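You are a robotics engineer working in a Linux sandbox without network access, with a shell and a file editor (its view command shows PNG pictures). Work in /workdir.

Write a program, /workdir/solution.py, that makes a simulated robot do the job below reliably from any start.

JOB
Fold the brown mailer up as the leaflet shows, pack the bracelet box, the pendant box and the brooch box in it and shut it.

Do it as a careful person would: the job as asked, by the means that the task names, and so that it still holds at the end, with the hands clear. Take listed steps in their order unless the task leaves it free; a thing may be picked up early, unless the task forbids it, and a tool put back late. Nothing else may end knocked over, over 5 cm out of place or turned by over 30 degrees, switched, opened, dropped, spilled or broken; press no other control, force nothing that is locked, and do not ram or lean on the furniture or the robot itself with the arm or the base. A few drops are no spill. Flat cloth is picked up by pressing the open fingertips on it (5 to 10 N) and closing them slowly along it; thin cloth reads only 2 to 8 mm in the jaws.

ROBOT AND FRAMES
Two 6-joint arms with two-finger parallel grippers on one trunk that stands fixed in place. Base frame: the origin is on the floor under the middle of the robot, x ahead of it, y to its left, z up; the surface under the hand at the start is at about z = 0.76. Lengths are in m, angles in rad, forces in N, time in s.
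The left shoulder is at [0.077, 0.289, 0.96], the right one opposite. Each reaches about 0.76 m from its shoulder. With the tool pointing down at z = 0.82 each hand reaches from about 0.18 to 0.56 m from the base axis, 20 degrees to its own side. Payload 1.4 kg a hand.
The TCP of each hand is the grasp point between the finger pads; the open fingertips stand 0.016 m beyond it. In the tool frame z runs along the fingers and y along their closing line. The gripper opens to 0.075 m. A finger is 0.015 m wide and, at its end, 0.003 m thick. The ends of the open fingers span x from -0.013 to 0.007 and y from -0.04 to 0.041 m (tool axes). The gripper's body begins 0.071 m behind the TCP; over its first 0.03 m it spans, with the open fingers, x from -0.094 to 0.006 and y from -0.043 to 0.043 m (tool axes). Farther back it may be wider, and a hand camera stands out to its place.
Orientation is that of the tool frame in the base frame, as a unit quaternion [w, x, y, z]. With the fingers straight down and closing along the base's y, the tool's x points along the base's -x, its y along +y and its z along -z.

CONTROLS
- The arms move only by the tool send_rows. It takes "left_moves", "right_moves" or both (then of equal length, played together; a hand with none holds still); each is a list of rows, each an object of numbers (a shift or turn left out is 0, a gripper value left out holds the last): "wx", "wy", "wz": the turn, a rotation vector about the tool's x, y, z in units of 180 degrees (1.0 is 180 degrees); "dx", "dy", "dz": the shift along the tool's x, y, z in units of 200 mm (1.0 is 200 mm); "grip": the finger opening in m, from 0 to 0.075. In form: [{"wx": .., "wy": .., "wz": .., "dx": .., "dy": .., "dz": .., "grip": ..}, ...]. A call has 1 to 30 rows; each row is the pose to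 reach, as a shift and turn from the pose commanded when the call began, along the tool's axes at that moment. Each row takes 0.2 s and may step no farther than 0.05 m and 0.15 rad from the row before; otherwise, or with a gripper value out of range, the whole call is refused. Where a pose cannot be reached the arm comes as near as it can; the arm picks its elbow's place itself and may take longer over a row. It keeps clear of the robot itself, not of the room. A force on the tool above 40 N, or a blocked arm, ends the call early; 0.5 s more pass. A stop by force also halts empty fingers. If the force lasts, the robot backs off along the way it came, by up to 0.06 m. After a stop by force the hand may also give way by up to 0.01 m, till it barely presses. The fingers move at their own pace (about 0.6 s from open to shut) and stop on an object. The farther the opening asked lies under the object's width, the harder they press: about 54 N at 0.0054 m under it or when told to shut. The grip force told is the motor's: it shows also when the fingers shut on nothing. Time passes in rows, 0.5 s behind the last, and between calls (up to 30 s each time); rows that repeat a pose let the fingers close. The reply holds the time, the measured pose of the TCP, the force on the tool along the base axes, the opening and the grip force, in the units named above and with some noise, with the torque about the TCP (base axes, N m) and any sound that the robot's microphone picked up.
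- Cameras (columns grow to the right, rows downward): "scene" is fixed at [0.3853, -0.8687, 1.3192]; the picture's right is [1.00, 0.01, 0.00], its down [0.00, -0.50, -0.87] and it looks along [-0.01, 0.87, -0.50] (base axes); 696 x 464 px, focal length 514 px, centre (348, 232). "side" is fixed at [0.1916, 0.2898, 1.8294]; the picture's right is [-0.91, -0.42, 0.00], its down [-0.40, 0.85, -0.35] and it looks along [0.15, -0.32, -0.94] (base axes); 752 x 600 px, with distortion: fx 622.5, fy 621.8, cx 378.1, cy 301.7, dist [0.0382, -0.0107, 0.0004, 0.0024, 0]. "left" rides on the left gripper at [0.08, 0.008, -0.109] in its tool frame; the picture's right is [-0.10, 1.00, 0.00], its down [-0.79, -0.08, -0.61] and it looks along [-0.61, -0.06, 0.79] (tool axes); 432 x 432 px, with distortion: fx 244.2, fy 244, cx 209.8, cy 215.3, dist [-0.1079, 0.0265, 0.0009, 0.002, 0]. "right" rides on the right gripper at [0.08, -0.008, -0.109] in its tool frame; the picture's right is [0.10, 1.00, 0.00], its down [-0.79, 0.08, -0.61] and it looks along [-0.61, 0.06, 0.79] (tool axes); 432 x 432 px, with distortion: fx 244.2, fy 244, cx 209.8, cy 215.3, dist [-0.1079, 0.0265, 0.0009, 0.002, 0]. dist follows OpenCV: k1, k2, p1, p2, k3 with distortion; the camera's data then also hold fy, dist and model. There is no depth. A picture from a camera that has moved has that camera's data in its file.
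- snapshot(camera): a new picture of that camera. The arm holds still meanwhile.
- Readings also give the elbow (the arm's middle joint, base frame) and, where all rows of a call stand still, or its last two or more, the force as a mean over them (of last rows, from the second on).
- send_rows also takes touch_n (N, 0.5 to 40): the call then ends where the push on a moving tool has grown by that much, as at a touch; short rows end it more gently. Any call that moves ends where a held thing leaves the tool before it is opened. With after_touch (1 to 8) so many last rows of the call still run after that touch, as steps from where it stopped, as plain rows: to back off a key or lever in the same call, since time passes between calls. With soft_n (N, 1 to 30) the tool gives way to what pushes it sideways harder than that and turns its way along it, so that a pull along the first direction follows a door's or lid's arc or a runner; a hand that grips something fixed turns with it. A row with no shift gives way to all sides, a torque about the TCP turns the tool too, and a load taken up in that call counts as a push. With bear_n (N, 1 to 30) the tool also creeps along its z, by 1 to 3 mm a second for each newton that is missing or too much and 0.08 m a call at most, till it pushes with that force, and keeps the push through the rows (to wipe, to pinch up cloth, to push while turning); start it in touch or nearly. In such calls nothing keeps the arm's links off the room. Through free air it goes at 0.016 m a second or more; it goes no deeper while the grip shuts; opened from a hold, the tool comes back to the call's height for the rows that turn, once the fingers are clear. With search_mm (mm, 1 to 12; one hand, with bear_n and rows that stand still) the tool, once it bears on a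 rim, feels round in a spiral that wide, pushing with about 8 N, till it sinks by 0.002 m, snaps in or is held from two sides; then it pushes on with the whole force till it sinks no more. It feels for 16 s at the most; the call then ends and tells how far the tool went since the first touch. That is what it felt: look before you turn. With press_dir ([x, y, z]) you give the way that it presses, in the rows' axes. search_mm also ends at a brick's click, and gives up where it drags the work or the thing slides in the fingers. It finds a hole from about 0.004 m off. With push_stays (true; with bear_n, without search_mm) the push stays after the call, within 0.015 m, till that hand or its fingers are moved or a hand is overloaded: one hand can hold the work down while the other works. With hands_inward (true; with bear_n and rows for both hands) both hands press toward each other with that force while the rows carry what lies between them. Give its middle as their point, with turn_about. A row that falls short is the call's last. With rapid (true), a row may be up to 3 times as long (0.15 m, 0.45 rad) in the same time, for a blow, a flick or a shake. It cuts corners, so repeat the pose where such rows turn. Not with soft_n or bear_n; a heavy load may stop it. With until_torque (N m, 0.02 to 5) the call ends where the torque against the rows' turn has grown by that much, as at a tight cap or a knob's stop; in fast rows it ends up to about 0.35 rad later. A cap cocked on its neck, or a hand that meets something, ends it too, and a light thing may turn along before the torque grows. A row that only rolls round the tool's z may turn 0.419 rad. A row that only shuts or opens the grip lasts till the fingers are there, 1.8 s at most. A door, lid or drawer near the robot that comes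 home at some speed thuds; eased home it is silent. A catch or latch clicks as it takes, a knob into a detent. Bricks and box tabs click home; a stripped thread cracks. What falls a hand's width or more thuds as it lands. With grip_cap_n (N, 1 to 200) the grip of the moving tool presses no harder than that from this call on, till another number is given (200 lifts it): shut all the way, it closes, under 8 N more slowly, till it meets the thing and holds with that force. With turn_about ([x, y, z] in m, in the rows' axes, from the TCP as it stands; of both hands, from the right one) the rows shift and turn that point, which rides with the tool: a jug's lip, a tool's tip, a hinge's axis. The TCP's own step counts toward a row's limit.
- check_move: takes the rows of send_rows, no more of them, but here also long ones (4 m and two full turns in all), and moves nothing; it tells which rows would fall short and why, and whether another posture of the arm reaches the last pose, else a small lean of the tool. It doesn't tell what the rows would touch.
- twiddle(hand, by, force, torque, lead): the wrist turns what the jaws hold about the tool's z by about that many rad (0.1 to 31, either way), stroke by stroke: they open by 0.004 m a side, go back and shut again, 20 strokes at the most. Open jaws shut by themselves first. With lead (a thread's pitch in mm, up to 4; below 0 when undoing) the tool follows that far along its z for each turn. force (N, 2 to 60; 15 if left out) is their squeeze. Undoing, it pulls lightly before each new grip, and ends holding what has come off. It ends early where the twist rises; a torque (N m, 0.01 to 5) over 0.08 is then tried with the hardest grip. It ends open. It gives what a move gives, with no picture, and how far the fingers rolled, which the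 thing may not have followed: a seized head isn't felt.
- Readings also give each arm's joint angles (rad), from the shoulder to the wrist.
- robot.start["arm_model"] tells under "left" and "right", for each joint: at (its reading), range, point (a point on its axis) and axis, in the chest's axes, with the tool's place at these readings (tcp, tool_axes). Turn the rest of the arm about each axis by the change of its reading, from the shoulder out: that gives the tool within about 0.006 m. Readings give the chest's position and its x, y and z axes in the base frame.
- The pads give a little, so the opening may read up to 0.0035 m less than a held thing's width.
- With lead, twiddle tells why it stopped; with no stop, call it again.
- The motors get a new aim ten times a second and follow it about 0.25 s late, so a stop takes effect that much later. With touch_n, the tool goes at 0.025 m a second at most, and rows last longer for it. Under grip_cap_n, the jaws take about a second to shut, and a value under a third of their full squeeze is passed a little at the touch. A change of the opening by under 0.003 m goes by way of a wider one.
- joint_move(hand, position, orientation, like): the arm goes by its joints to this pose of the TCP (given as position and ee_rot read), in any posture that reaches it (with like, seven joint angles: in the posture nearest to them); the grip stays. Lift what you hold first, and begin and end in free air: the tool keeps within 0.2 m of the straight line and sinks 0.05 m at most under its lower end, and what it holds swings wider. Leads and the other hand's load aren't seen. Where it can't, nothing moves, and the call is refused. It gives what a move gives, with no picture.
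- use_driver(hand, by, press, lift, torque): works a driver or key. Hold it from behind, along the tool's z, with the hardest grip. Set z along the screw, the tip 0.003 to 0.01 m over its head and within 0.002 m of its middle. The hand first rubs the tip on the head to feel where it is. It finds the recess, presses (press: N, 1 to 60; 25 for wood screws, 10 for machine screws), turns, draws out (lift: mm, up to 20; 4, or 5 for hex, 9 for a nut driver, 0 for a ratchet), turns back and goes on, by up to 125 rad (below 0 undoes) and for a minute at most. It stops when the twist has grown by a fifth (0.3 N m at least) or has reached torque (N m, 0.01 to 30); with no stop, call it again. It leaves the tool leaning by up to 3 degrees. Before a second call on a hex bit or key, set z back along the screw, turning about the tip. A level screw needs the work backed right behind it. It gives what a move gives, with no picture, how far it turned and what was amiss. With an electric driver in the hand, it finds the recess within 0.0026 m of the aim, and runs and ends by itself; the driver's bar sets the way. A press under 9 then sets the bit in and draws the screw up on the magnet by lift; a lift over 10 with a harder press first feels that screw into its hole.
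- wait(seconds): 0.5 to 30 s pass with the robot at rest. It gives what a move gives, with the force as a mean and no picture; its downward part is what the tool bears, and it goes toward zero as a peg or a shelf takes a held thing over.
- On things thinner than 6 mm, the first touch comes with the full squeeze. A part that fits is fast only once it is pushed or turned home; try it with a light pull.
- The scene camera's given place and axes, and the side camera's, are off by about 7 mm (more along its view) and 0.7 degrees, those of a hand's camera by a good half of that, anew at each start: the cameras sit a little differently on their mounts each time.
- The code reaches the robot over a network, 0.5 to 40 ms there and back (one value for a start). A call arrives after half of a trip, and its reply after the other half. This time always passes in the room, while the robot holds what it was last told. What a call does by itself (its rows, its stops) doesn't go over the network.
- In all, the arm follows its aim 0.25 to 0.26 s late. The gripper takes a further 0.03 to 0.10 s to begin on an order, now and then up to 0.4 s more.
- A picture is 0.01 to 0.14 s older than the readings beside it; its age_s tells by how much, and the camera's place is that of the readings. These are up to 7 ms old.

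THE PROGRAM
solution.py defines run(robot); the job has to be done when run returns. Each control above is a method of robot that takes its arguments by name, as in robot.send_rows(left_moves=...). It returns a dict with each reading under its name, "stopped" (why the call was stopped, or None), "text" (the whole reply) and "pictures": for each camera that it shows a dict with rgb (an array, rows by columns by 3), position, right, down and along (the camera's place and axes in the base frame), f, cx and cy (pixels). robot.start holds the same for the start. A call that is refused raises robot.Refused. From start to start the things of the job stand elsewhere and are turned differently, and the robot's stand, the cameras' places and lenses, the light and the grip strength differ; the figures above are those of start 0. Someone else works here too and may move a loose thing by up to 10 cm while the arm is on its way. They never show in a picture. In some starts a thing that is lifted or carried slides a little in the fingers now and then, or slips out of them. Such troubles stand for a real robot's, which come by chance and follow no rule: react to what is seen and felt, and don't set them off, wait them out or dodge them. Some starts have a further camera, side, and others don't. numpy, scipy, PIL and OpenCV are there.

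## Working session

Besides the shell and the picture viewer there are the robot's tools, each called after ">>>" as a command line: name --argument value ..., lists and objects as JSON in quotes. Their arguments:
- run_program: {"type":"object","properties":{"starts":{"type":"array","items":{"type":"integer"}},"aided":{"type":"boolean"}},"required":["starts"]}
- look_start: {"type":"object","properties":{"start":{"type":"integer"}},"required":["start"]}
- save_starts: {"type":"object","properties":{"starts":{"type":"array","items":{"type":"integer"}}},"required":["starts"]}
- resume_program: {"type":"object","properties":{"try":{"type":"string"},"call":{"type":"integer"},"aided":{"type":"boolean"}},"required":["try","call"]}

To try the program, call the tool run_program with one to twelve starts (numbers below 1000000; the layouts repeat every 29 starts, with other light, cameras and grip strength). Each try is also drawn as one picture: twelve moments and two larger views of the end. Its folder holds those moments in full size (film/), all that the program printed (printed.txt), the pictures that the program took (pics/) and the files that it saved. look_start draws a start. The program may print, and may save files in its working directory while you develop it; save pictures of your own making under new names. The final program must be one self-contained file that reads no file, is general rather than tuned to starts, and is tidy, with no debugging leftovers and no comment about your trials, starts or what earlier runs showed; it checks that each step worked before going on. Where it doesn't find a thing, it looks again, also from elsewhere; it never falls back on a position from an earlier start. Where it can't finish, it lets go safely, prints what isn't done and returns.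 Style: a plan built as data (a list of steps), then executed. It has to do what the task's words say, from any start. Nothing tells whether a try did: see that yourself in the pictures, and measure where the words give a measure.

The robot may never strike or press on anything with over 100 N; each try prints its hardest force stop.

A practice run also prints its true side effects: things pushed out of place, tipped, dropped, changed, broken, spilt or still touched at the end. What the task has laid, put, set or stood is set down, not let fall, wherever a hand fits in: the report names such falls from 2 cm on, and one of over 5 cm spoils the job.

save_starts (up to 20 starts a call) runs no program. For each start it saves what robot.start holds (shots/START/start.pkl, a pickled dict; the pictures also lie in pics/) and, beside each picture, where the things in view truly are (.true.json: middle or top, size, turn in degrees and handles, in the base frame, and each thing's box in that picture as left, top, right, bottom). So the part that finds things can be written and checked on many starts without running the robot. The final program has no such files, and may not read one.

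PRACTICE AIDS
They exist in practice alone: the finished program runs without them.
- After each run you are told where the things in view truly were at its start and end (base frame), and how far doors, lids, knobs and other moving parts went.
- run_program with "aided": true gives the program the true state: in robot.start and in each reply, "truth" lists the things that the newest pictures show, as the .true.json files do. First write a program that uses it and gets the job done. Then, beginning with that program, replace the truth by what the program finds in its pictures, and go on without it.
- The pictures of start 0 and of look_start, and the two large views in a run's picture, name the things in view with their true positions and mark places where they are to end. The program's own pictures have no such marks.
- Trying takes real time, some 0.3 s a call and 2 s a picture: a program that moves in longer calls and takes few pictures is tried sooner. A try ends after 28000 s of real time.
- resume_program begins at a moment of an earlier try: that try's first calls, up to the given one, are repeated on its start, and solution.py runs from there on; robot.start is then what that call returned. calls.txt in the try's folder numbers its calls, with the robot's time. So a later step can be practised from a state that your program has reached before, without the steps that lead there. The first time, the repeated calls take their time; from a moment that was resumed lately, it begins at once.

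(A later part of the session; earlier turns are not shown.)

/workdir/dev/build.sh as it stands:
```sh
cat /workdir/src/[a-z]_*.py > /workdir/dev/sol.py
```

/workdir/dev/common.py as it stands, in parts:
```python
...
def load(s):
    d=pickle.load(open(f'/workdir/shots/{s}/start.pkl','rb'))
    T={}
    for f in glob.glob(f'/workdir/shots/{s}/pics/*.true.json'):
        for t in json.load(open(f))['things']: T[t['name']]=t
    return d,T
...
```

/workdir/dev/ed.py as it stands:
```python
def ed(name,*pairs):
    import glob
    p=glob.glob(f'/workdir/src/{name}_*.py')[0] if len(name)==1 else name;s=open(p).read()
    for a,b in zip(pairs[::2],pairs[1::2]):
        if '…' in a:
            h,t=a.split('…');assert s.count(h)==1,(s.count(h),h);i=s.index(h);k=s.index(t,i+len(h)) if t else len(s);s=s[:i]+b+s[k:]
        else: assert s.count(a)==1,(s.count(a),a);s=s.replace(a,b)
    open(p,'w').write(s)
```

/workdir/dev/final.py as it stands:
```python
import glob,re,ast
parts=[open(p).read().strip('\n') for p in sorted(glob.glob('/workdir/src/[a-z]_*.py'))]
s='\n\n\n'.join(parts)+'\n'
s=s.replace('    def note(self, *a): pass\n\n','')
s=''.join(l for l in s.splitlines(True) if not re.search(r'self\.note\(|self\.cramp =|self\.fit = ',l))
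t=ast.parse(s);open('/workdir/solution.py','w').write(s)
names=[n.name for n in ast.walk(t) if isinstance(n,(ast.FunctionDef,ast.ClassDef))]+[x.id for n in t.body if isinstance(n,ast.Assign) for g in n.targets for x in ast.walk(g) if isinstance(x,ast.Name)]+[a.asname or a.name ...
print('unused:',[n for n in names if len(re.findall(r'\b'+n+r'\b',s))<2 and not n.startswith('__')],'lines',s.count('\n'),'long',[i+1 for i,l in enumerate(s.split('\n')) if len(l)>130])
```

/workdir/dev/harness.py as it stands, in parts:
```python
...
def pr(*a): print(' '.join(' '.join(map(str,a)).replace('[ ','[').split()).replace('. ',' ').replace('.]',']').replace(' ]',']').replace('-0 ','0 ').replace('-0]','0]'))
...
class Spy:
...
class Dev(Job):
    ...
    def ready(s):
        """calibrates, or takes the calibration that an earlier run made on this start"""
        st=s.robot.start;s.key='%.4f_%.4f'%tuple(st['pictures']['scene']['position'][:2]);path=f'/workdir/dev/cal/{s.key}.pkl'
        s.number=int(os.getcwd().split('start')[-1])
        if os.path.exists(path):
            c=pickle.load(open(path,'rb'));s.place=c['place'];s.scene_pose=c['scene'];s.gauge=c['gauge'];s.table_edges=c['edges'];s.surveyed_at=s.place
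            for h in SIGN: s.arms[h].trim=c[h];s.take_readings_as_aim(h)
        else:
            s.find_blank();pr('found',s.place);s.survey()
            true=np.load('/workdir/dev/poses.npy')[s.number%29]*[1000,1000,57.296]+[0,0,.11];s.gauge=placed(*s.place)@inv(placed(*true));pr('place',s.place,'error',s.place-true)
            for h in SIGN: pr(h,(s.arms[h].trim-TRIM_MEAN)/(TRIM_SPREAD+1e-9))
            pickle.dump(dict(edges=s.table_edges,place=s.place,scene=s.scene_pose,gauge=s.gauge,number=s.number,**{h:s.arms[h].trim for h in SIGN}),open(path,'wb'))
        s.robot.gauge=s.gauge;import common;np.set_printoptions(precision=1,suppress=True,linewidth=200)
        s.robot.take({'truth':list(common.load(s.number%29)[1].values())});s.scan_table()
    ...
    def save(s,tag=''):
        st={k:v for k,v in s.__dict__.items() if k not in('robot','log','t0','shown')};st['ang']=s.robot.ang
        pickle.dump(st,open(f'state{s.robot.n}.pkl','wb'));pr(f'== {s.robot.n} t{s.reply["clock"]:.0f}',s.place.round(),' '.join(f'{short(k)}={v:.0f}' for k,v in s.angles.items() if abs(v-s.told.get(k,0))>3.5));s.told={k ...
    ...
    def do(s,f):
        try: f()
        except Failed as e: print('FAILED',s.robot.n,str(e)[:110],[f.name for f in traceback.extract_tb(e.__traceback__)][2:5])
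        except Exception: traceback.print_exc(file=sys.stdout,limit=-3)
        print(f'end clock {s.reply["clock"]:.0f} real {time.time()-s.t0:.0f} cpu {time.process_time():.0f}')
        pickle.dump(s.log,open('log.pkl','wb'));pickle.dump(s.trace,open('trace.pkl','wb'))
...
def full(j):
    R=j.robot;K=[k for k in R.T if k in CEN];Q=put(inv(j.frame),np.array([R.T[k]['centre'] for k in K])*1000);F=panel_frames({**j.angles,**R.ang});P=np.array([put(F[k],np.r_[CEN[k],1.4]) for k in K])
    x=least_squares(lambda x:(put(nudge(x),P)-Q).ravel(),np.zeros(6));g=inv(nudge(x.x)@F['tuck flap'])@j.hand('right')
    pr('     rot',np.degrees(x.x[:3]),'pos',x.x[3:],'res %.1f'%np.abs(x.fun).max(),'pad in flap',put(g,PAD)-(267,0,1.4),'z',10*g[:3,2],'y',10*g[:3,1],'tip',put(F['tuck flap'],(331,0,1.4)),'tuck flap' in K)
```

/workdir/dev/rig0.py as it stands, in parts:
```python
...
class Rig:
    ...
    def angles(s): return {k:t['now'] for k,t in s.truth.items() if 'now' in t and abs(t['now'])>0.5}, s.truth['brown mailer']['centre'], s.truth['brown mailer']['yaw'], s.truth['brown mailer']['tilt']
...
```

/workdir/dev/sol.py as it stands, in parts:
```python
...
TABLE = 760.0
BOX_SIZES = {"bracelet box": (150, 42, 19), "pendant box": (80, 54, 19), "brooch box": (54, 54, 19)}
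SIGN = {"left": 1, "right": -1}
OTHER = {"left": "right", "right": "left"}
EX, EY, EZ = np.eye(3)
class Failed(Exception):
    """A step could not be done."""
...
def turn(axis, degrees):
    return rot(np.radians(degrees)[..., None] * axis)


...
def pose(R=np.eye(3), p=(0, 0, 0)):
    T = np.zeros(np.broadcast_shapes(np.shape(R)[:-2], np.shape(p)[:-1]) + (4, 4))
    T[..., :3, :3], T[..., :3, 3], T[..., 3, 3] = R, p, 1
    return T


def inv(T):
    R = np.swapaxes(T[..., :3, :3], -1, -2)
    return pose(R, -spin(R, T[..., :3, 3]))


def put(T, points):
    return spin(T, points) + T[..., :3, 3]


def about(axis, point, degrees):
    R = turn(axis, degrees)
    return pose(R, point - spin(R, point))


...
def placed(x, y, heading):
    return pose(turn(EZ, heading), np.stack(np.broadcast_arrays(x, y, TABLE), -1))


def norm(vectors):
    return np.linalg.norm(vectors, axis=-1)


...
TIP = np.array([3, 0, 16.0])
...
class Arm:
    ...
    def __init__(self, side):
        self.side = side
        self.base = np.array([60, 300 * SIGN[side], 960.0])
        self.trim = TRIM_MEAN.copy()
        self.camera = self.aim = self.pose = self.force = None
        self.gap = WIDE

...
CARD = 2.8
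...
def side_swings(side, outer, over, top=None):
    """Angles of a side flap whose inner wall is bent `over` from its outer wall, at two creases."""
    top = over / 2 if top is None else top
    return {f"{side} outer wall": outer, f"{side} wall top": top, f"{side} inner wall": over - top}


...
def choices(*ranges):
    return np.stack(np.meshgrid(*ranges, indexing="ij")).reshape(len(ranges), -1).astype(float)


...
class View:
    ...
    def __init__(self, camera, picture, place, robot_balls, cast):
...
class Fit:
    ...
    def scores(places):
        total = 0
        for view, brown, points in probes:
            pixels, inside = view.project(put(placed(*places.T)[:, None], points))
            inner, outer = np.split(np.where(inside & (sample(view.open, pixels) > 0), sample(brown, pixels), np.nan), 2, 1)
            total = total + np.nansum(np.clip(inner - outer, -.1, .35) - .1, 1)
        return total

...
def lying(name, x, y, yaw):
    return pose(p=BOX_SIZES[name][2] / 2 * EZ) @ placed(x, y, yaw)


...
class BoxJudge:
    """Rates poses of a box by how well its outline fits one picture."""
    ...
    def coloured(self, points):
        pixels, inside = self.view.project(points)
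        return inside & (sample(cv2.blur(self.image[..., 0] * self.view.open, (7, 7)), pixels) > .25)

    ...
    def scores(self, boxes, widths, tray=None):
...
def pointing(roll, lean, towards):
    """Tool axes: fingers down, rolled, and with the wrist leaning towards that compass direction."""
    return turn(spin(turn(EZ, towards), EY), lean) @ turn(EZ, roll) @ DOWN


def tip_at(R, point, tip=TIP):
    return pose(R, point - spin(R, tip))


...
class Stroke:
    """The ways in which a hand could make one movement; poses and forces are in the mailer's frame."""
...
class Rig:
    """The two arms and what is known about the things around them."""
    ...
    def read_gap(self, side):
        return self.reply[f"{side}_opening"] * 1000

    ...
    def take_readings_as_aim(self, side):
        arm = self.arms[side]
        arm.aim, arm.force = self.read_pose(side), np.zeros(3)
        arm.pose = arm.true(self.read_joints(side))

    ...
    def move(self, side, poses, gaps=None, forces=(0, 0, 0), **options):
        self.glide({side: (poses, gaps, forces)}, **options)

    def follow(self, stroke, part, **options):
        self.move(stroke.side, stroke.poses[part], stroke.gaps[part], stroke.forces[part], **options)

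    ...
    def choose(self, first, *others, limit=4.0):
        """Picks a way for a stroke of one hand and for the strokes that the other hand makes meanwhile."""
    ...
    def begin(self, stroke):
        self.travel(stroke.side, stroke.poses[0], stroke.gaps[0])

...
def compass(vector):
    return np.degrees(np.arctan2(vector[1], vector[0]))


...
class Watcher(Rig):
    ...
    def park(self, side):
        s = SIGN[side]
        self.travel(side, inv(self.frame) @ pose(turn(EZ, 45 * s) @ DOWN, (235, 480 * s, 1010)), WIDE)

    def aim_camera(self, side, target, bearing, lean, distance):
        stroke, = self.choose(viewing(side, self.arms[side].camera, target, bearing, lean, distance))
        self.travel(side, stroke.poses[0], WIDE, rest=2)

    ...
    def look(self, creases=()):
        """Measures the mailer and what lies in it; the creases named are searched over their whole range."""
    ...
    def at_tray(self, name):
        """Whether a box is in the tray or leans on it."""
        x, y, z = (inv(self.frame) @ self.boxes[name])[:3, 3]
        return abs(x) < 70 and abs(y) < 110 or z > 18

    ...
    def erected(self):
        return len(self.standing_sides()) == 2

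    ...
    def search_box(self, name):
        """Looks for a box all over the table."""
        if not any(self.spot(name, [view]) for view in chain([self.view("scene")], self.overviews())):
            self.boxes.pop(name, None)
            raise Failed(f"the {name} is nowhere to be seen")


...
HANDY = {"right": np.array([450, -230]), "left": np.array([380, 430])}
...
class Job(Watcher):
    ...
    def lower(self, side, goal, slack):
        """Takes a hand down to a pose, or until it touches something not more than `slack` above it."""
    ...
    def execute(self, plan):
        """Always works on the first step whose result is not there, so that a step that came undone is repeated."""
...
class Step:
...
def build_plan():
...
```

View /workdir/tmp/b.png

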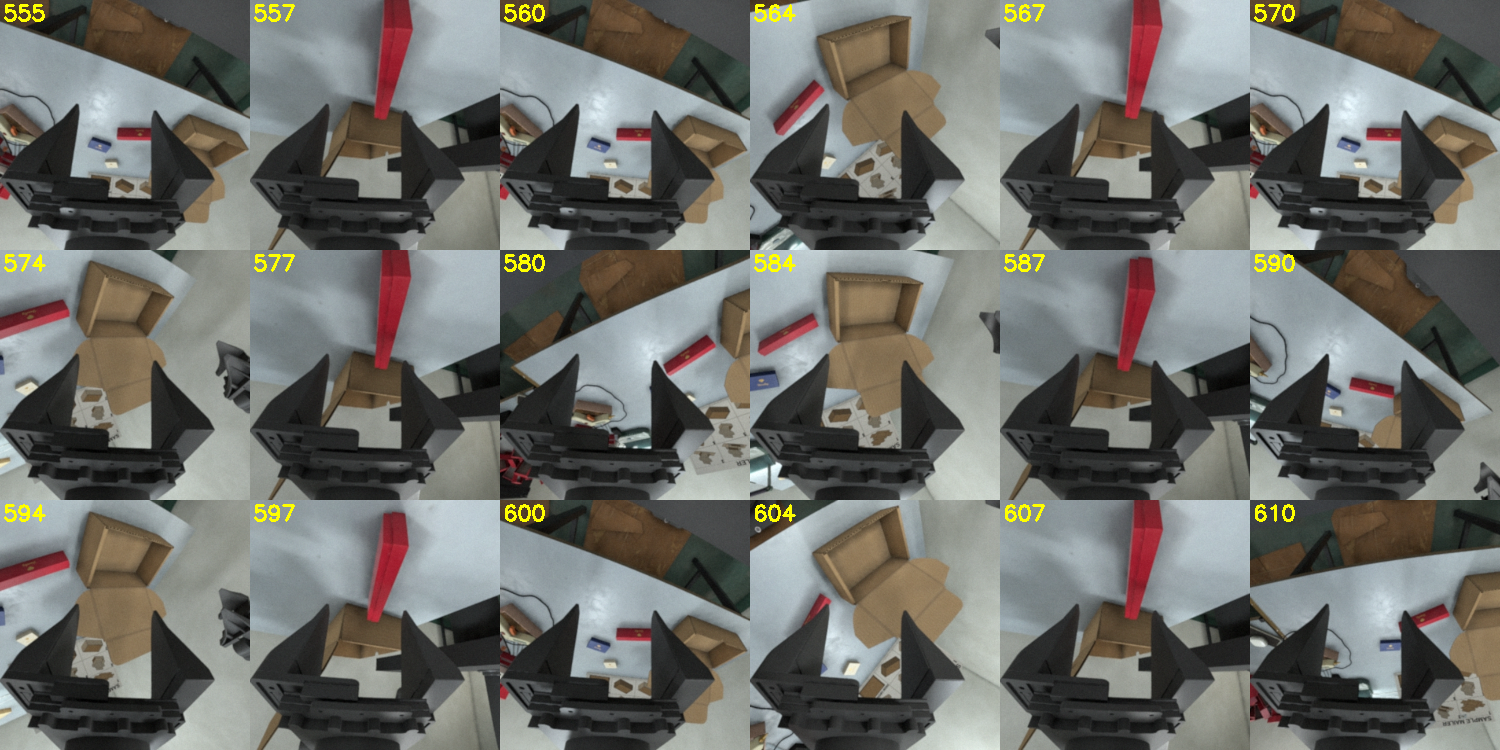

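```bash
cd /workdir/dev; sed -n 58,76p ../solution.py; cat > e_tmp.py <<'E'
from ed import ed
ed('c',
'''def symmetries(name):''','''def stances(name):
    """A box's extent along, across and upward when it lies flat, and on those edges on which it stays standing."""
    length, width, height = BOX_SIZES[name]
    return [(length, width, height), (length, height, width)] + [(width, height, length)] * (width < length < 100)


def symmetries(name):''',
'''    def __init__(self, view, name):
        self.view, self.name, self.size = view, name, np.array(BOX_SIZES[name], float)''',
'''    def __init__(self, view, name, size=None):
        self.view, self.name, self.size = view, name, np.array(size or BOX_SIZES[name], float)''',
'''def find_box(view, name, spots, tray=None):…def find_box_at_tray''',
'''def find_box(view, name, spots, tray=None, size=None):
    """The pose, near one of the spots, at which a level box fits the picture best, and how well (up to 1)."""
    judge = BoxJudge(view, name, size)
    raised = pose(p=(CARD * (tray is not None) + judge.size[2] / 2) * EZ)
    spots = spots[judge.coloured(np.c_[spots, np.full(len(spots), TABLE + judge.size[2])])]
    if not len(spots):
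        return None, 0
    number, yaw = choices(range(len(spots)), range(0, 90 if judge.size[0] == judge.size[1] else 180, 10))
    places = np.c_[spots[number.astype(int)], yaw]
    best = places[judge.scores(raised @ placed(*places.T), [7], tray).argmax()]
    for step in (2.5, 1.5, 1, .5, .3):
        near = best + step * choices(*[range(-2, 3)] * 3).T
        best = near[judge.scores(raised @ placed(*near.T), [1.5, 3, 6], tray).argmax()]
    where = raised @ placed(*best)
    return where, judge.scores(where[None], [6])[0]


def find_stance(views, name, middle):
    """The stance and the pose, near that point, in which a box fits all the pictures best."""
    spots, found = middle + choices(*[range(-96, 97, 6)] * 2).T, []
    for size, view in product(stances(name), views):
        where, score = find_box(view, name, spots, size=size)
        if score > .45:
            score = np.mean([BoxJudge(each, name, size).scores(where[None], [6])[0] for each in views])
            found.append((score + .05 * (size == BOX_SIZES[name]), size, where))
    if not found:
        raise Failed(f"the {name} cannot be made out from near by")
    return max(found, key=lambda each: each[0])[1:]


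''',
'''    """The same from several pictures, for a box that lies in the tray or leans on it."""''',
'''    """The pose of a box that lies in the tray or leans on it, from several pictures, and how well it fits."""''')
ed('e','''def pulling(''','''def toppling(side, name, size, where):
    """Grips a box that stands on edge near its top, and leans it over so far that it lies down when it is let go."""
    _, thickness, height = size
    way, flip, slant = choices((0, 180), (0, 180), range(-20, 41, 10))[..., None]
    grip = tip_at(turn(EZ, flip) @ pointing(0, slant, 180), (height / 2 - 20) * EZ)
    leaning = about(EX, -np.array([0, thickness, height]) / 2, np.array([0, 0, 0, 20, 40, 40, 40]))
    up, back = (pose(p=np.outer(lengths, EZ)) for lengths in ((55, 0, 3, 3, 3, 6, 50), (0, 0, 0, 0, 0, -40, -45)))
    return Stroke(side, up @ where @ pose(turn(EZ, way)) @ leaning @ grip @ back, ((slant[:, 0] - 10) / 40) ** 2,
                  thickness + np.array([36, 36, 0, 0, 12, 12, 12]), touches=(name, "table"))


def pulling(''')
ed('f','''        self.packed = {}
''','''        self.packed = {}
        self.slipped = set()  # boxes that have left the fingers and may have landed on edge
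''',
'''        found = [(*find_box(view, name, spots), view.camera) for view in views]''',
'''        sizes = stances(name) if name in self.slipped else [BOX_SIZES[name]]
        found = [(*find_box(view, name, spots, size=size), view.camera) for view in views for size in sizes]''',
'''            alike = where @ symmetries(name)''','''            alike = lying(name, *where[:2, 3], compass(where[:, 0])) @ symmetries(name)''')
ed('g','''        finally:
            self.carried.clear()
''','''        finally:
            self.carried.clear()
            self.slipped |= {name} - set(self.boxes)

    def recover(self, _):
        """Finds a box that has slipped out of the fingers, and lays it flat if it has landed on edge."""
        name = min(self.slipped - set(self.packed))
        if name not in self.boxes:
            self.search_box(name)
        if not (self.erected() and self.at_tray(name)):
            middle, views = self.boxes.pop(name)[:3, 3], []
            side = min(HANDY, key=lambda side: norm(middle[:2] - HANDY[side]))
            for bearing, lean in ((110 * SIGN[side], 30), (180, 0)):
                with suppress(Failed):
                    self.aim_camera(side, put(inv(self.frame), middle), bearing - self.place[2], lean, 320)
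                    views.append(self.view(side))
            size, where = find_stance(views, name, middle[:2])
            self.boxes[name] = lying(name, *where[:2, 3], compass(where[:, 0]))
            if size != BOX_SIZES[name]:
                return self.lay_flat(side, name, size, where)
        return self.slipped.remove(name)

    def lay_flat(self, side, name, size, where):
        stroke, = self.choose(toppling(side, name, size, inv(self.frame) @ where), limit=6)
        self.park(OTHER[side])
        self.begin(stroke)
        self.lower(side, stroke.poses[1], 7)
        self.grip(side, 0, 30)
        if abs(self.read_gap(side) - size[1]) > 7:
            raise Failed(f"the fingers have missed the {name}")
        self.move(side, stroke.poses[2:5], speed=40)
        self.grip(side, stroke.gaps[4])
        self.follow(stroke, slice(5, None), speed=40)
''')
ed('h','''    plan = [
''','''    plan = [
        Step("lay a box that has slipped flat", Job.recover, "", lambda job: job.slipped <= set(job.packed),
             tries=12, vital=False),
''')
E
python3 e_tmp.py && sh build.sh && python3 - <<'E'
import sys; sys.path.insert(0,'/workdir/dev')
from sol import *
np.set_printoptions(precision=1,suppress=True)
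s=toppling('right','bracelet box',(150,19,42),pose(turn(EZ,0),(0,0,21)))
print(s.poses.shape,s.cost.shape);print(put(s.poses[3],TIP));print(s.poses[3][:,:3,2]*10);print([stances(n) for n in BOX_SIZES])
E
cat > /workdir/solution.py <<'E'
import sys; sys.path.insert(0,'/workdir/dev')
from harness import *
def run(robot):
    j=Dev(robot)
    def f():
        j.ready();j.save()
    j.do(f)
E
```

```text
def put(T, points):
    return spin(T, points) + T[..., :3, 3]


def about(axis, point, degrees):
    R = turn(axis, degrees)
    return pose(R, point - spin(R, point))


def nudge(six):
    return pose(rot(six[..., :3]), six[..., 3:6])


def placed(x, y, heading):
    return pose(turn(EZ, heading), np.stack(np.broadcast_arrays(x, y, TABLE), -1))


def norm(vectors):
(28, 7, 4, 4) (28,)
[[  0.    0.   77. ]
 [  0.    0.   22. ]
 [  0.    0.   25. ]
 [ -0.   -8.1  26.9]
 [  0.  -16.4  26. ]
 [ -6.9 -41.7  59.1]
 [ -7.8 -44.8 106.9]]
[[ 1.7 -0.  -9.8]
 [ 1.7 -0.  -9.8]
 [ 1.7 -0.  -9.8]
 [ 1.7  3.4 -9.3]
 [ 1.7  6.3 -7.5]
 [ 1.7  6.3 -7.5]
 [ 1.7  6.3 -7.5]]
[[(150, 42, 19), (150, 19, 42)], [(80, 54, 19), (80, 19, 54), (54, 19, 80)], [(54, 54, 19), (54, 19, 54)]]
```

>>> run_program --starts '[884]' --aided true

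```text
start 884: the program ran to its end; ended at 120 s after 76 calls; force stops 0; side effects: none; picture: runs/096_start884/film.png
truly, at the start (base frame, m): brown mailer middle [0.409, 0.1, 0.761], turned -107.0 degrees; bracelet box middle [0.433, -0.267, 0.769], turned -108.0 degrees; brown mailer inside top [0.413, 0.098, 0.763], turned -107.0 degrees; pendant box middle [0.613, -0.197, 0.769], turned 84.0 degrees; brooch box middle [0.736, -0.108, 0.769], turned 119.0 degrees; brown mailer front wall middle [0.311, 0.129, 0.761], turned to 0.0 degrees (shut 90.0, open 0.0); brown mailer right inner wall middle [0.345, -0.112, 0.761], turned to 0.0 degrees (shut 90.0, open 0.0); brown mailer right front ear middle [0.273, -0.001, 0.761], turned to -0.0 degrees (shut 90.0, open 0.0); brown mailer right wall top middle [0.356, -0.075, 0.761], turned to 0.0 degrees (shut 90.0, open 0.0); brown mailer left front ear middle [0.351, 0.258, 0.761], turned to -0.0 degrees (shut 90.0, open 0.0); brown mailer right outer wall middle [0.367, -0.038, 0.761], turned to 0.0 degrees (shut 90.0, open 0.0); brown mailer left outer wall middle [0.45, 0.237, 0.761], turned to 0.0 degrees (shut 90.0, open 0.0); brown mailer back wall middle [0.507, 0.07, 0.761], turned to -0.0 degrees (shut 90.0, open 0.0); brown mailer right back ear middle [0.466, -0.059, 0.761], turned to 0.0 degrees (shut 90.0, open 0.0); brown mailer left wall top middle [0.462, 0.275, 0.761], turned to 0.0 degrees (shut 90.0, open 0.0); brown mailer left back ear middle [0.544, 0.2, 0.761], turned to 0.0 degrees (shut 90.0, open 0.0)
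truly, at the end (base frame, m): brown mailer middle [0.409, 0.1, 0.761], turned -107.0 degrees; bracelet box middle [0.433, -0.267, 0.769], turned -108.0 degrees; brown mailer inside top [0.413, 0.098, 0.763], turned -107.0 degrees; pendant box middle [0.613, -0.197, 0.769], turned 84.0 degrees; brooch box middle [0.736, -0.108, 0.769], turned 119.0 degrees; brown mailer right back ear middle [0.466, -0.059, 0.761], turned to 0.0 degrees (shut 90.0, open 0.0); brown mailer right lid wing middle [0.568, -0.078, 0.761], turned to 0.0 degrees (shut 90.0, open 0.0); brown mailer right inner wall middle [0.345, -0.112, 0.761], turned to 0.0 degrees (shut 90.0, open 0.0); brown mailer right wall top middle [0.356, -0.075, 0.761], turned to 0.0 degrees (shut 90.0, open 0.0); brown mailer right outer wall middle [0.367, -0.038, 0.761], turned to 0.0 degrees (shut 90.0, open 0.0); brown mailer back wall middle [0.507, 0.07, 0.761], turned to -0.0 degrees (shut 90.0, open 0.0); brown mailer lid middle [0.603, 0.041, 0.761], turned to -0.0 degrees (shut 90.0, open 0.0); brown mailer right front ear middle [0.273, -0.001, 0.761], turned to -0.0 degrees (shut 90.0, open 0.0); brown mailer left front ear middle [0.351, 0.258, 0.761], turned to -0.0 degrees (shut 90.0, open 0.0); brown mailer tuck flap middle [0.695, 0.013, 0.761], turned to -0.0 degrees (shut 90.0, open 0.0); brown mailer left inner wall middle [0.473, 0.311, 0.761], turned to 0.0 degrees (shut 90.0, open 0.0)
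truly, parts that move: brown mailer front wall turns from 90 (shut) to 0 (open) degrees: 0 at the start, 0 to 0 on the way, 0 at the end; brown mailer right inner wall turns from 90 (shut) to 0 (open) degrees: 0 at the start, 0 to 0 on the way, 0 at the end; brown mailer right front ear turns from 90 (shut) to 0 (open) degrees: -0 at the start, -0 to -0 on the way, -0 at the end; brown mailer right wall top turns from 90 (shut) to 0 (open) degrees: 0 at the start, 0 to 0 on the way, 0 at the end; brown mailer left front ear turns from 90 (shut) to 0 (open) degrees: -0 at the start, -0 to -0 on the way, -0 at the end; brown mailer right outer wall turns from 90 (shut) to 0 (open) degrees: 0 at the start, 0 to 0 on the way, 0 at the end; brown mailer left outer wall turns from 90 (shut) to 0 (open) degrees: 0 at the start, 0 to 0 on the way, 0 at the end; brown mailer back wall turns from 90 (shut) to 0 (open) degrees: -0 at the start, -0 to -0 on the way, -0 at the end
```

```bash
cd /workdir; ls runs | tail -2; d=$(ls -d runs/*_start884 | tail -1); ls $d; cat $d/out.txt | tail; cp keep/sol_095.py solution.py
```

```text
095_start889
096_start884
calls.txt
film
film.png
log.pkl
out.txt
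pics
printed.txt
solution.py
state76.pkl
trace.pkl
right [-0.3 -0.4 -0.6 -0.3 0.2 0.4 0.1 0.1 0 1.6 0.2 1.3 0.6 0.7 0 -0.4 -0.2 0.5 0 0.3 0.3 0.4 -1 0]
  plan 0.00 0.00 r r-0 l10 t-163 @[ -67 -358  211]
  plan 0.00 0.00 r r-0 l10 t-163 @[  64 -307  211]
  plan 0.00 0.25 r r-0 l20 t-163 @[ 149 -229  197]
  plan 0.00 0.00 l r-0 l10 t-163 @[-273  324  211]
spot brac True [0 4] 0
spot pend True [0 0] 1
spot broo True [-1 -2] 1
== 76 t120 [406 99 -17]
end clock 120 real 203 cpu 13
```

```bash
cd /workdir; cat > dev/rs.py <<'E'
import sys; sys.path.insert(0,'/workdir/dev')
from harness import *
import sol
old=sol.find_stance
def fs(views,name,middle):
    spots=middle+choices(*[range(-96,97,6)]*2).T
    for size,view in product(stances(name),views):
        w,s=find_box(view,name,spots,size=size)
        if s: pr('   stance',name[:4],size,w[:2,3].round(),round(compass(w[:,0])),['%.2f'%BoxJudge(e,name,size).scores(w[None],[6])[0] for e in views])
    return old(views,name,middle)
sol.find_stance=fs
def run(robot):
    j=Dev.__new__(Dev);sys.stdout=open('out.txt','w',buffering=1);j.log=[];j.t0=time.time();j.shown={}
    Rig.__init__(j,Spy(robot));st=pickle.load(open('/workdir/runs/096_start884/state76.pkl','rb'));st.pop('ang');j.__dict__.update(st);j.reply=robot.start;j.robot.gauge=j.gauge
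    for h in SIGN: j.take_readings_as_aim(h);j.arms[h].gap=j.read_gap(h)
    j.place=np.array([414,121,0.]);j.angles.update({'back wall':86,'front wall':90,'lid':-25})
    for h in SIGN: j.angles.update({**side_swings(h,90,180),f'{h} front ear':90,f'{h} back ear':90});j.clicks[h]=2
    j.seen_angles=dict(j.angles);j.boxes.pop('bracelet box');j.slipped={'bracelet box','pendant box','brooch box'}
    def f():
        j.look(('lid',));j.execute([s for s in build_plan() if s.name.startswith(('lay','pack the brac'))])
    j.do(f)
E
cp dev/rs.py solution.py
```

```text
(no output)
```

>>> resume_program --try "095_start884" --call 503 --aided true

```text
start 884: the program ran to its end; ended at 1047 s after 85 calls; force stops 0; side effects: none; picture: runs/097_start884/film.png
truly, at the start (base frame, m): brown mailer middle [0.409, 0.1, 0.761], turned -107.0 degrees; bracelet box middle [0.433, -0.267, 0.769], turned -108.0 degrees; brown mailer inside top [0.413, 0.098, 0.763], turned -107.0 degrees; pendant box middle [0.613, -0.197, 0.769], turned 84.0 degrees; brooch box middle [0.736, -0.108, 0.769], turned 119.0 degrees; brown mailer front wall middle [0.311, 0.129, 0.761], turned to 0.0 degrees (shut 90.0, open 0.0); brown mailer right inner wall middle [0.345, -0.112, 0.761], turned to 0.0 degrees (shut 90.0, open 0.0); brown mailer right front ear middle [0.273, -0.001, 0.761], turned to -0.0 degrees (shut 90.0, open 0.0); brown mailer right wall top middle [0.356, -0.075, 0.761], turned to 0.0 degrees (shut 90.0, open 0.0); brown mailer left front ear middle [0.351, 0.258, 0.761], turned to -0.0 degrees (shut 90.0, open 0.0); brown mailer right outer wall middle [0.367, -0.038, 0.761], turned to 0.0 degrees (shut 90.0, open 0.0); brown mailer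 left outer wall middle [0.45, 0.237, 0.761], turned to 0.0 degrees (shut 90.0, open 0.0); brown mailer back wall middle [0.507, 0.07, 0.761], turned to -0.0 degrees (shut 90.0, open 0.0); brown mailer right back ear middle [0.466, -0.059, 0.761], turned to 0.0 degrees (shut 90.0, open 0.0); brown mailer left wall top middle [0.462, 0.275, 0.761], turned to 0.0 degrees (shut 90.0, open 0.0); brown mailer left back ear middle [0.544, 0.2, 0.761], turned to 0.0 degrees (shut 90.0, open 0.0)
truly, at the end (base frame, m): brown mailer middle [0.418, 0.12, 0.761], turned -89.0 degrees; bracelet box middle [0.457, 0.116, 0.772], turned 91.0 degrees; brown mailer inside top [0.422, 0.12, 0.763], turned -89.0 degrees; pendant box middle [0.613, -0.197, 0.769], turned 84.0 degrees; brooch box middle [0.736, -0.108, 0.769], turned 119.0 degrees; brown mailer left lid wing middle [0.516, 0.245, 0.892], turned to 5.0 degrees (shut 90.0, open 0.0); brown mailer right wall top middle [0.419, 0.015, 0.832], turned to 91.6 degrees (shut 90.0, open 0.0); brown mailer right lid wing middle [0.523, -0.002, 0.89], turned to -1.3 degrees (shut 90.0, open 0.0); brown mailer left wall top middle [0.416, 0.225, 0.833], turned to 87.6 degrees (shut 90.0, open 0.0); brown mailer right front ear middle [0.383, 0.015, 0.796], turned to 89.6 degrees (shut 90.0, open 0.0); brown mailer right outer wall middle [0.42, 0.012, 0.797], turned to 89.6 degrees (shut 90.0, open 0.0); brown mailer right inner wall middle [0.419, 0.019, 0.797], turned to 87.9 degrees (shut 90.0, open 0.0); brown mailer left outer wall middle [0.416, 0.229, 0.797], turned to 89.6 degrees (shut 90.0, open 0.0); brown mailer left inner wall middle [0.416, 0.222, 0.798], turned to 91.8 degrees (shut 90.0, open 0.0); brown mailer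 right back ear middle [0.459, 0.016, 0.798], turned to 89.6 degrees (shut 90.0, open 0.0); brown mailer left back ear middle [0.455, 0.226, 0.798], turned to 89.6 degrees (shut 90.0, open 0.0)
truly, parts that move: brown mailer front wall turns from 90 (shut) to 0 (open) degrees: 0 at the start, 0 to 160.1 on the way, 89.8 at the end; brown mailer right inner wall turns from 90 (shut) to 0 (open) degrees: 0 at the start, -1.4 to 110.2 on the way, 87.9 at the end; brown mailer right front ear turns from 90 (shut) to 0 (open) degrees: -0 at the start, -74.2 to 153.7 on the way, 89.6 at the end; brown mailer right wall top turns from 90 (shut) to 0 (open) degrees: 0 at the start, 0 to 99.7 on the way, 91.6 at the end; brown mailer left front ear turns from 90 (shut) to 0 (open) degrees: -0 at the start, -74.2 to 170.4 on the way, 89.6 at the end; brown mailer right outer wall turns from 90 (shut) to 0 (open) degrees: 0 at the start, -0.1 to 90.3 on the way, 89.6 at the end; brown mailer left outer wall turns from 90 (shut) to 0 (open) degrees: 0 at the start, -0.1 to 90.5 on the way, 89.6 at the end; brown mailer back wall turns from 90 (shut) to 0 (open) degrees: -0 at the start, -0 to 161 on the way, 85.5 at the end
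```

```bash
cd /workdir; d=$(ls -d runs/* | tail -1); echo $d; cat $d/out.txt | cut -c1-170 | tail -70; cp keep/sol_095.py solution.py
```

```text
runs/097_start884
5 ## lay a box that has slipped flat off[-1 0.8 -0.4]
spot brac True [-2 -6] 6
  plan 0.00 0.00 r r0 l30 t-110 @[   4 -296  163]
  plan 0.00 0.25 r r0 l10 t180 @[   4 -212  185]
stance brac (150, 42, 19) [483 -87] 113 ['0.79', '0.51']
stance brac (150, 42, 19) [475 -90] 112 ['0.34', '0.62']
stance brac (150, 19, 42) [473 -91] 113 ['0.95', '0.96']
stance brac (150, 19, 42) [473 -92] 113 ['0.94', '0.98']
  plan 0.00 0.00 r r112 l10 t-68 @[  56 -212   22]
  plan 0.00 0.00 l r0 l38 t105 @[-42 162 240]
  plan 0.00 0.00 r r-0 l38 t-105 @[ -43 -161  241]
== 22 t946 [416 119 0]
22 ## lay a box that has slipped flat lwt=86.2 low=88.2 bw=86.0 l=-22.9 off[-2.3 1.2 -0.3]
  plan 0.00 0.00 r r-0 l30 t-110 @[  10 -295  163]
  plan 0.00 0.25 r r-0 l10 t180 @[  10 -211  185]
stance brac (150, 42, 19) [446 -104] 114 ['1.00', '1.00']
stance brac (150, 42, 19) [445 -105] 115 ['1.00', '1.00']
stance brac (150, 19, 42) [442 -121] 115 ['0.68', '0.23']
stance brac (150, 19, 42) [431 -99] 114 ['0.41', '0.50']
  plan 0.00 0.00 l r0 l38 t105 @[-42 162 240]
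  plan 0.00 0.00 r r-0 l38 t-105 @[ -43 -161  241]
== 31 t957 [416 119 0]
31 ## lay a box that has slipped flat off[-2.1 1.5 -0.2]
  plan 0.00 0.81 r r-0 l40 t-140 @[ 217 -302  141]
stance broo (54, 54, 19) [732 -107] 28 ['1.00']
stance broo (54, 19, 54) [701 -129] 118 ['0.55']
  plan 0.00 0.00 l r0 l38 t105 @[-42 162 240]
  plan 0.00 0.00 r r-0 l38 t-105 @[ -43 -161  241]
== 38 t967 [416 119 0]
38 ## lay a box that has slipped flat off[-2.1 1.6 -0.2]
  plan 0.00 0.14 r r0 l30 t-125 @[ 126 -390  162]
  plan 0.00 1.00 r r0 l20 t180 @[ 117 -317  174]
stance pend (80, 54, 19) [610 -196] 84 ['0.97', '0.90']
stance pend (80, 54, 19) [610 -199] 83 ['0.97', '0.90']
stance pend (80, 19, 54) [595 -223] 84 ['0.61', '0.18']
stance pend (80, 19, 54) [596 -206] 84 ['0.39', '0.55']
stance pend (54, 19, 80) [565 -222] 137 ['0.58', '0.21']
stance pend (54, 19, 80) [574 -198] 84 ['0.17', '0.76']
  plan 0.00 0.00 l r0 l38 t105 @[-42 162 240]
  plan 0.00 0.00 r r-0 l38 t-105 @[ -43 -161  241]
== 47 t979 [416 119 0]
47 ## pack the bracelet box off[-1.8 1.7 -0.2]
  plan 0.64 1.33 r r114 l24 t-66 @[  28 -223    4] -> r94 l28 t-120 @[453 121 772]
spot brac True [ 1 -10] 2
49 moved [-0.1 0] 0 off[-1.8 1.7 -0.2]
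51 STOP stopped in row 5 (right hand): the force on the tool changed by as muc [0.3, 0.4, 0.4] [1.5, -0.4, 5.2] lwt=87.6 low=89.6 l=-23.6 off[-1.5 1.8 -0.3]
Trouble while trying to pack the bracelet box: an arm was stopped: stopped in row 5 (right hand): the force on the tool changed by as much as was asked; the commanded pos
  plan 0.00 0.06 l r-15 l38 t105 @[-40 168 236]
  plan 0.00 0.12 r r-15 l38 t-105 @[ -43 -154  246]
SEEN [1 -2 0] 0.88 ?lwt
== 59 t999 [415 119 1]
59 ## pack the bracelet box off[-1.4 1.6 -0.5]
  plan 0.74 1.46 r r-66 l24 t114 @[  22 -211    4] -> r93 l27 t-114 @[453 107 771]
spot brac True [-2 3] 0
61 moved [29.3 48.7] 2 l=-22.5 off[-1.4 1.7 -0.5]
Trouble while trying to pack the bracelet box: the bracelet box is no longer where it was.
  plan 0.00 0.22 l r-30 l38 t105 @[-36 174 233]
  plan 0.00 0.05 r r-0 l38 t-105 @[ -43 -161  241]
== 69 t1015 [415 118 0]
69 ## pack the bracelet box l=-23.6 off[-1.4 2.4 -0.4]
  plan 0.75 1.39 r r-64 l24 t116 @[ -35 -203    4] -> r93 l27 t-115 @[453 106 771]
spot brac True [1 2] 0
71 moved [-3 0.6] 0 off[-1.5 2.4 -0.4]
74 grip r tip[-33 -208 3] F[0 0 0] gap 40.2 lag[0.7 -1.3 -1.1] off[-1.5 2.4 -0.4]
78 grip down r tip[38 -13 10] F[1 1 -1] gap 40.2 lag[0.9 -1.4 -0.8] l=-22.9 off[-1.5 2.6 -0.4]
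  plan 0.00 0.00 l r0 l38 t105 @[-42 162 240]
  plan 0.00 0.00 r r-0 l38 t-105 @[ -43 -161  241]
85 tray bracelet box 0.76 off[-2.2 1.4 -0.2]
== 85 t1047 [418 119 1]
end clock 1047 real 222 cpu 26
```

```bash
cd /workdir/dev; cat > e_tmp.py <<'E'
from ed import ed
ed('g','''                return self.lay_flat(side, name, size, where)
        return self.slipped.remove(name)
''','''                self.lay_flat(side, name, size, where)
                return
        self.slipped.remove(name)
''')
ed('h','"lay a box that has slipped flat"','"find a slipped box and lay it flat"')
E
python3 e_tmp.py && sh build.sh && python3 final.py && cd .. && python3 -c "
import solution as s; print(len(s.build_plan()))" && cp solution.py keep/sol_098.py && cp -r src keep/src_098; diff keep/sol_095.py solution.py | grep '^[<>]' | cut -c1-135; grep -c "truth\|pickle\|self.note\|harness" solution.py
```

```text
unused: ['run'] lines 2331 long []
25
> def stances(name):
>     """A box's extent along, across and upward when it lies flat, and on those edges on which it stays standing."""
>     length, width, height = BOX_SIZES[name]
>     return [(length, width, height), (length, height, width)] + [(width, height, length)] * (width < length < 100)
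> 
> 
<     def __init__(self, view, name):
<         self.view, self.name, self.size = view, name, np.array(BOX_SIZES[name], float)
>     def __init__(self, view, name, size=None):
>         self.view, self.name, self.size = view, name, np.array(size or BOX_SIZES[name], float)
< def find_box(view, name, spots, tray=None):
<     """The pose, near one of the spots, at which a box lying flat fits the picture best, and how well (up to 1)."""
<     judge, floor = BoxJudge(view, name), pose(p=CARD * (tray is not None) * EZ)
> def find_box(view, name, spots, tray=None, size=None):
>     """The pose, near one of the spots, at which a level box fits the picture best, and how well (up to 1)."""
>     judge = BoxJudge(view, name, size)
>     raised = pose(p=(CARD * (tray is not None) + judge.size[2] / 2) * EZ)
<     number, yaw = choices(range(len(spots)), range(0, 360 // len(symmetries(name)), 10))
>     number, yaw = choices(range(len(spots)), range(0, 90 if judge.size[0] == judge.size[1] else 180, 10))
<     best = places[judge.scores(floor @ lying(name, *places.T), [7], tray).argmax()]
>     best = places[judge.scores(raised @ placed(*places.T), [7], tray).argmax()]
<         best = near[judge.scores(floor @ lying(name, *near.T), [1.5, 3, 6], tray).argmax()]
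<     where = floor @ lying(name, *best)
>         best = near[judge.scores(raised @ placed(*near.T), [1.5, 3, 6], tray).argmax()]
>     where = raised @ placed(*best)
> def find_stance(views, name, middle):
>     """The stance and the pose, near that point, in which a box fits all the pictures best."""
>     spots, found = middle + choices(*[range(-96, 97, 6)] * 2).T, []
>     for size, view in product(stances(name), views):
>         where, score = find_box(view, name, spots, size=size)
>         if score > .45:
>             score = np.mean([BoxJudge(each, name, size).scores(where[None], [6])[0] for each in views])
>             found.append((score + .05 * (size == BOX_SIZES[name]), size, where))
>     if not found:
>         raise Failed(f"the {name} cannot be made out from near by")
>     return max(found, key=lambda each: each[0])[1:]
> 
> 
<     """The same from several pictures, for a box that lies in the tray or leans on it."""
>     """The pose of a box that lies in the tray or leans on it, from several pictures, and how well it fits."""
> def toppling(side, name, size, where):
>     """Grips a box that stands on edge near its top, and leans it over so far that it lies down when it is let go."""
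>     _, thickness, height = size
>     way, flip, slant = choices((0, 180), (0, 180), range(-20, 41, 10))[..., None]
>     grip = tip_at(turn(EZ, flip) @ pointing(0, slant, 180), (height / 2 - 20) * EZ)
>     leaning = about(EX, -np.array([0, thickness, height]) / 2, np.array([0, 0, 0, 20, 40, 40, 40]))
>     up, back = (pose(p=np.outer(lengths, EZ)) for lengths in ((55, 0, 3, 3, 3, 6, 50), (0, 0, 0, 0, 0, -40, -45)))
>     return Stroke(side, up @ where @ pose(turn(EZ, way)) @ leaning @ grip @ back, ((slant[:, 0] - 10) / 40) ** 2,
>                   thickness + np.array([36, 36, 0, 0, 12, 12, 12]), touches=(name, "table"))
> 
> 
>         self.slipped = set()  # boxes that have left the fingers and may have landed on edge
<         found = [(*find_box(view, name, spots), view.camera) for view in views]
>         sizes = stances(name) if name in self.slipped else [BOX_SIZES[name]]
>         found = [(*find_box(view, name, spots, size=size), view.camera) for view in views for size in sizes]
<             alike = where @ symmetries(name)
>             alike = lying(name, *where[:2, 3], compass(where[:, 0])) @ symmetries(name)
>             self.slipped |= {name} - set(self.boxes)
> 
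>     def recover(self, _):
>         """Finds a box that has slipped out of the fingers, and lays it flat if it has landed on edge."""
>         name = min(self.slipped - set(self.packed))
>         if name not in self.boxes:
>             self.search_box(name)
>         if not (self.erected() and self.at_tray(name)):
>             middle, views = self.boxes.pop(name)[:3, 3], []
>             side = min(HANDY, key=lambda side: norm(middle[:2] - HANDY[side]))
>             for bearing, lean in ((110 * SIGN[side], 30), (180, 0)):
>                 with suppress(Failed):
>                     self.aim_camera(side, put(inv(self.frame), middle), bearing - self.place[2], lean, 320)
>                     views.append(self.view(side))
>             size, where = find_stance(views, name, middle[:2])
>             self.boxes[name] = lying(name, *where[:2, 3], compass(where[:, 0]))
>             if size != BOX_SIZES[name]:
>                 self.lay_flat(side, name, size, where)
>                 return
>         self.slipped.remove(name)
> 
>     def lay_flat(self, side, name, size, where):
>         stroke, = self.choose(toppling(side, name, size, inv(self.frame) @ where), limit=6)
>         self.park(OTHER[side])
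>         self.begin(stroke)
>         self.lower(side, stroke.poses[1], 7)
>         self.grip(side, 0, 30)
>         if abs(self.read_gap(side) - size[1]) > 7:
>             raise Failed(f"the fingers have missed the {name}")
>         self.move(side, stroke.poses[2:5], speed=40)
>         self.grip(side, stroke.gaps[4])
>         self.follow(stroke, slice(5, None), speed=40)
>         Step("find a slipped box and lay it flat", Job.recover, "", lambda job: job.slipped <= set(job.packed),
>              tries=12, vital=False),
0
```

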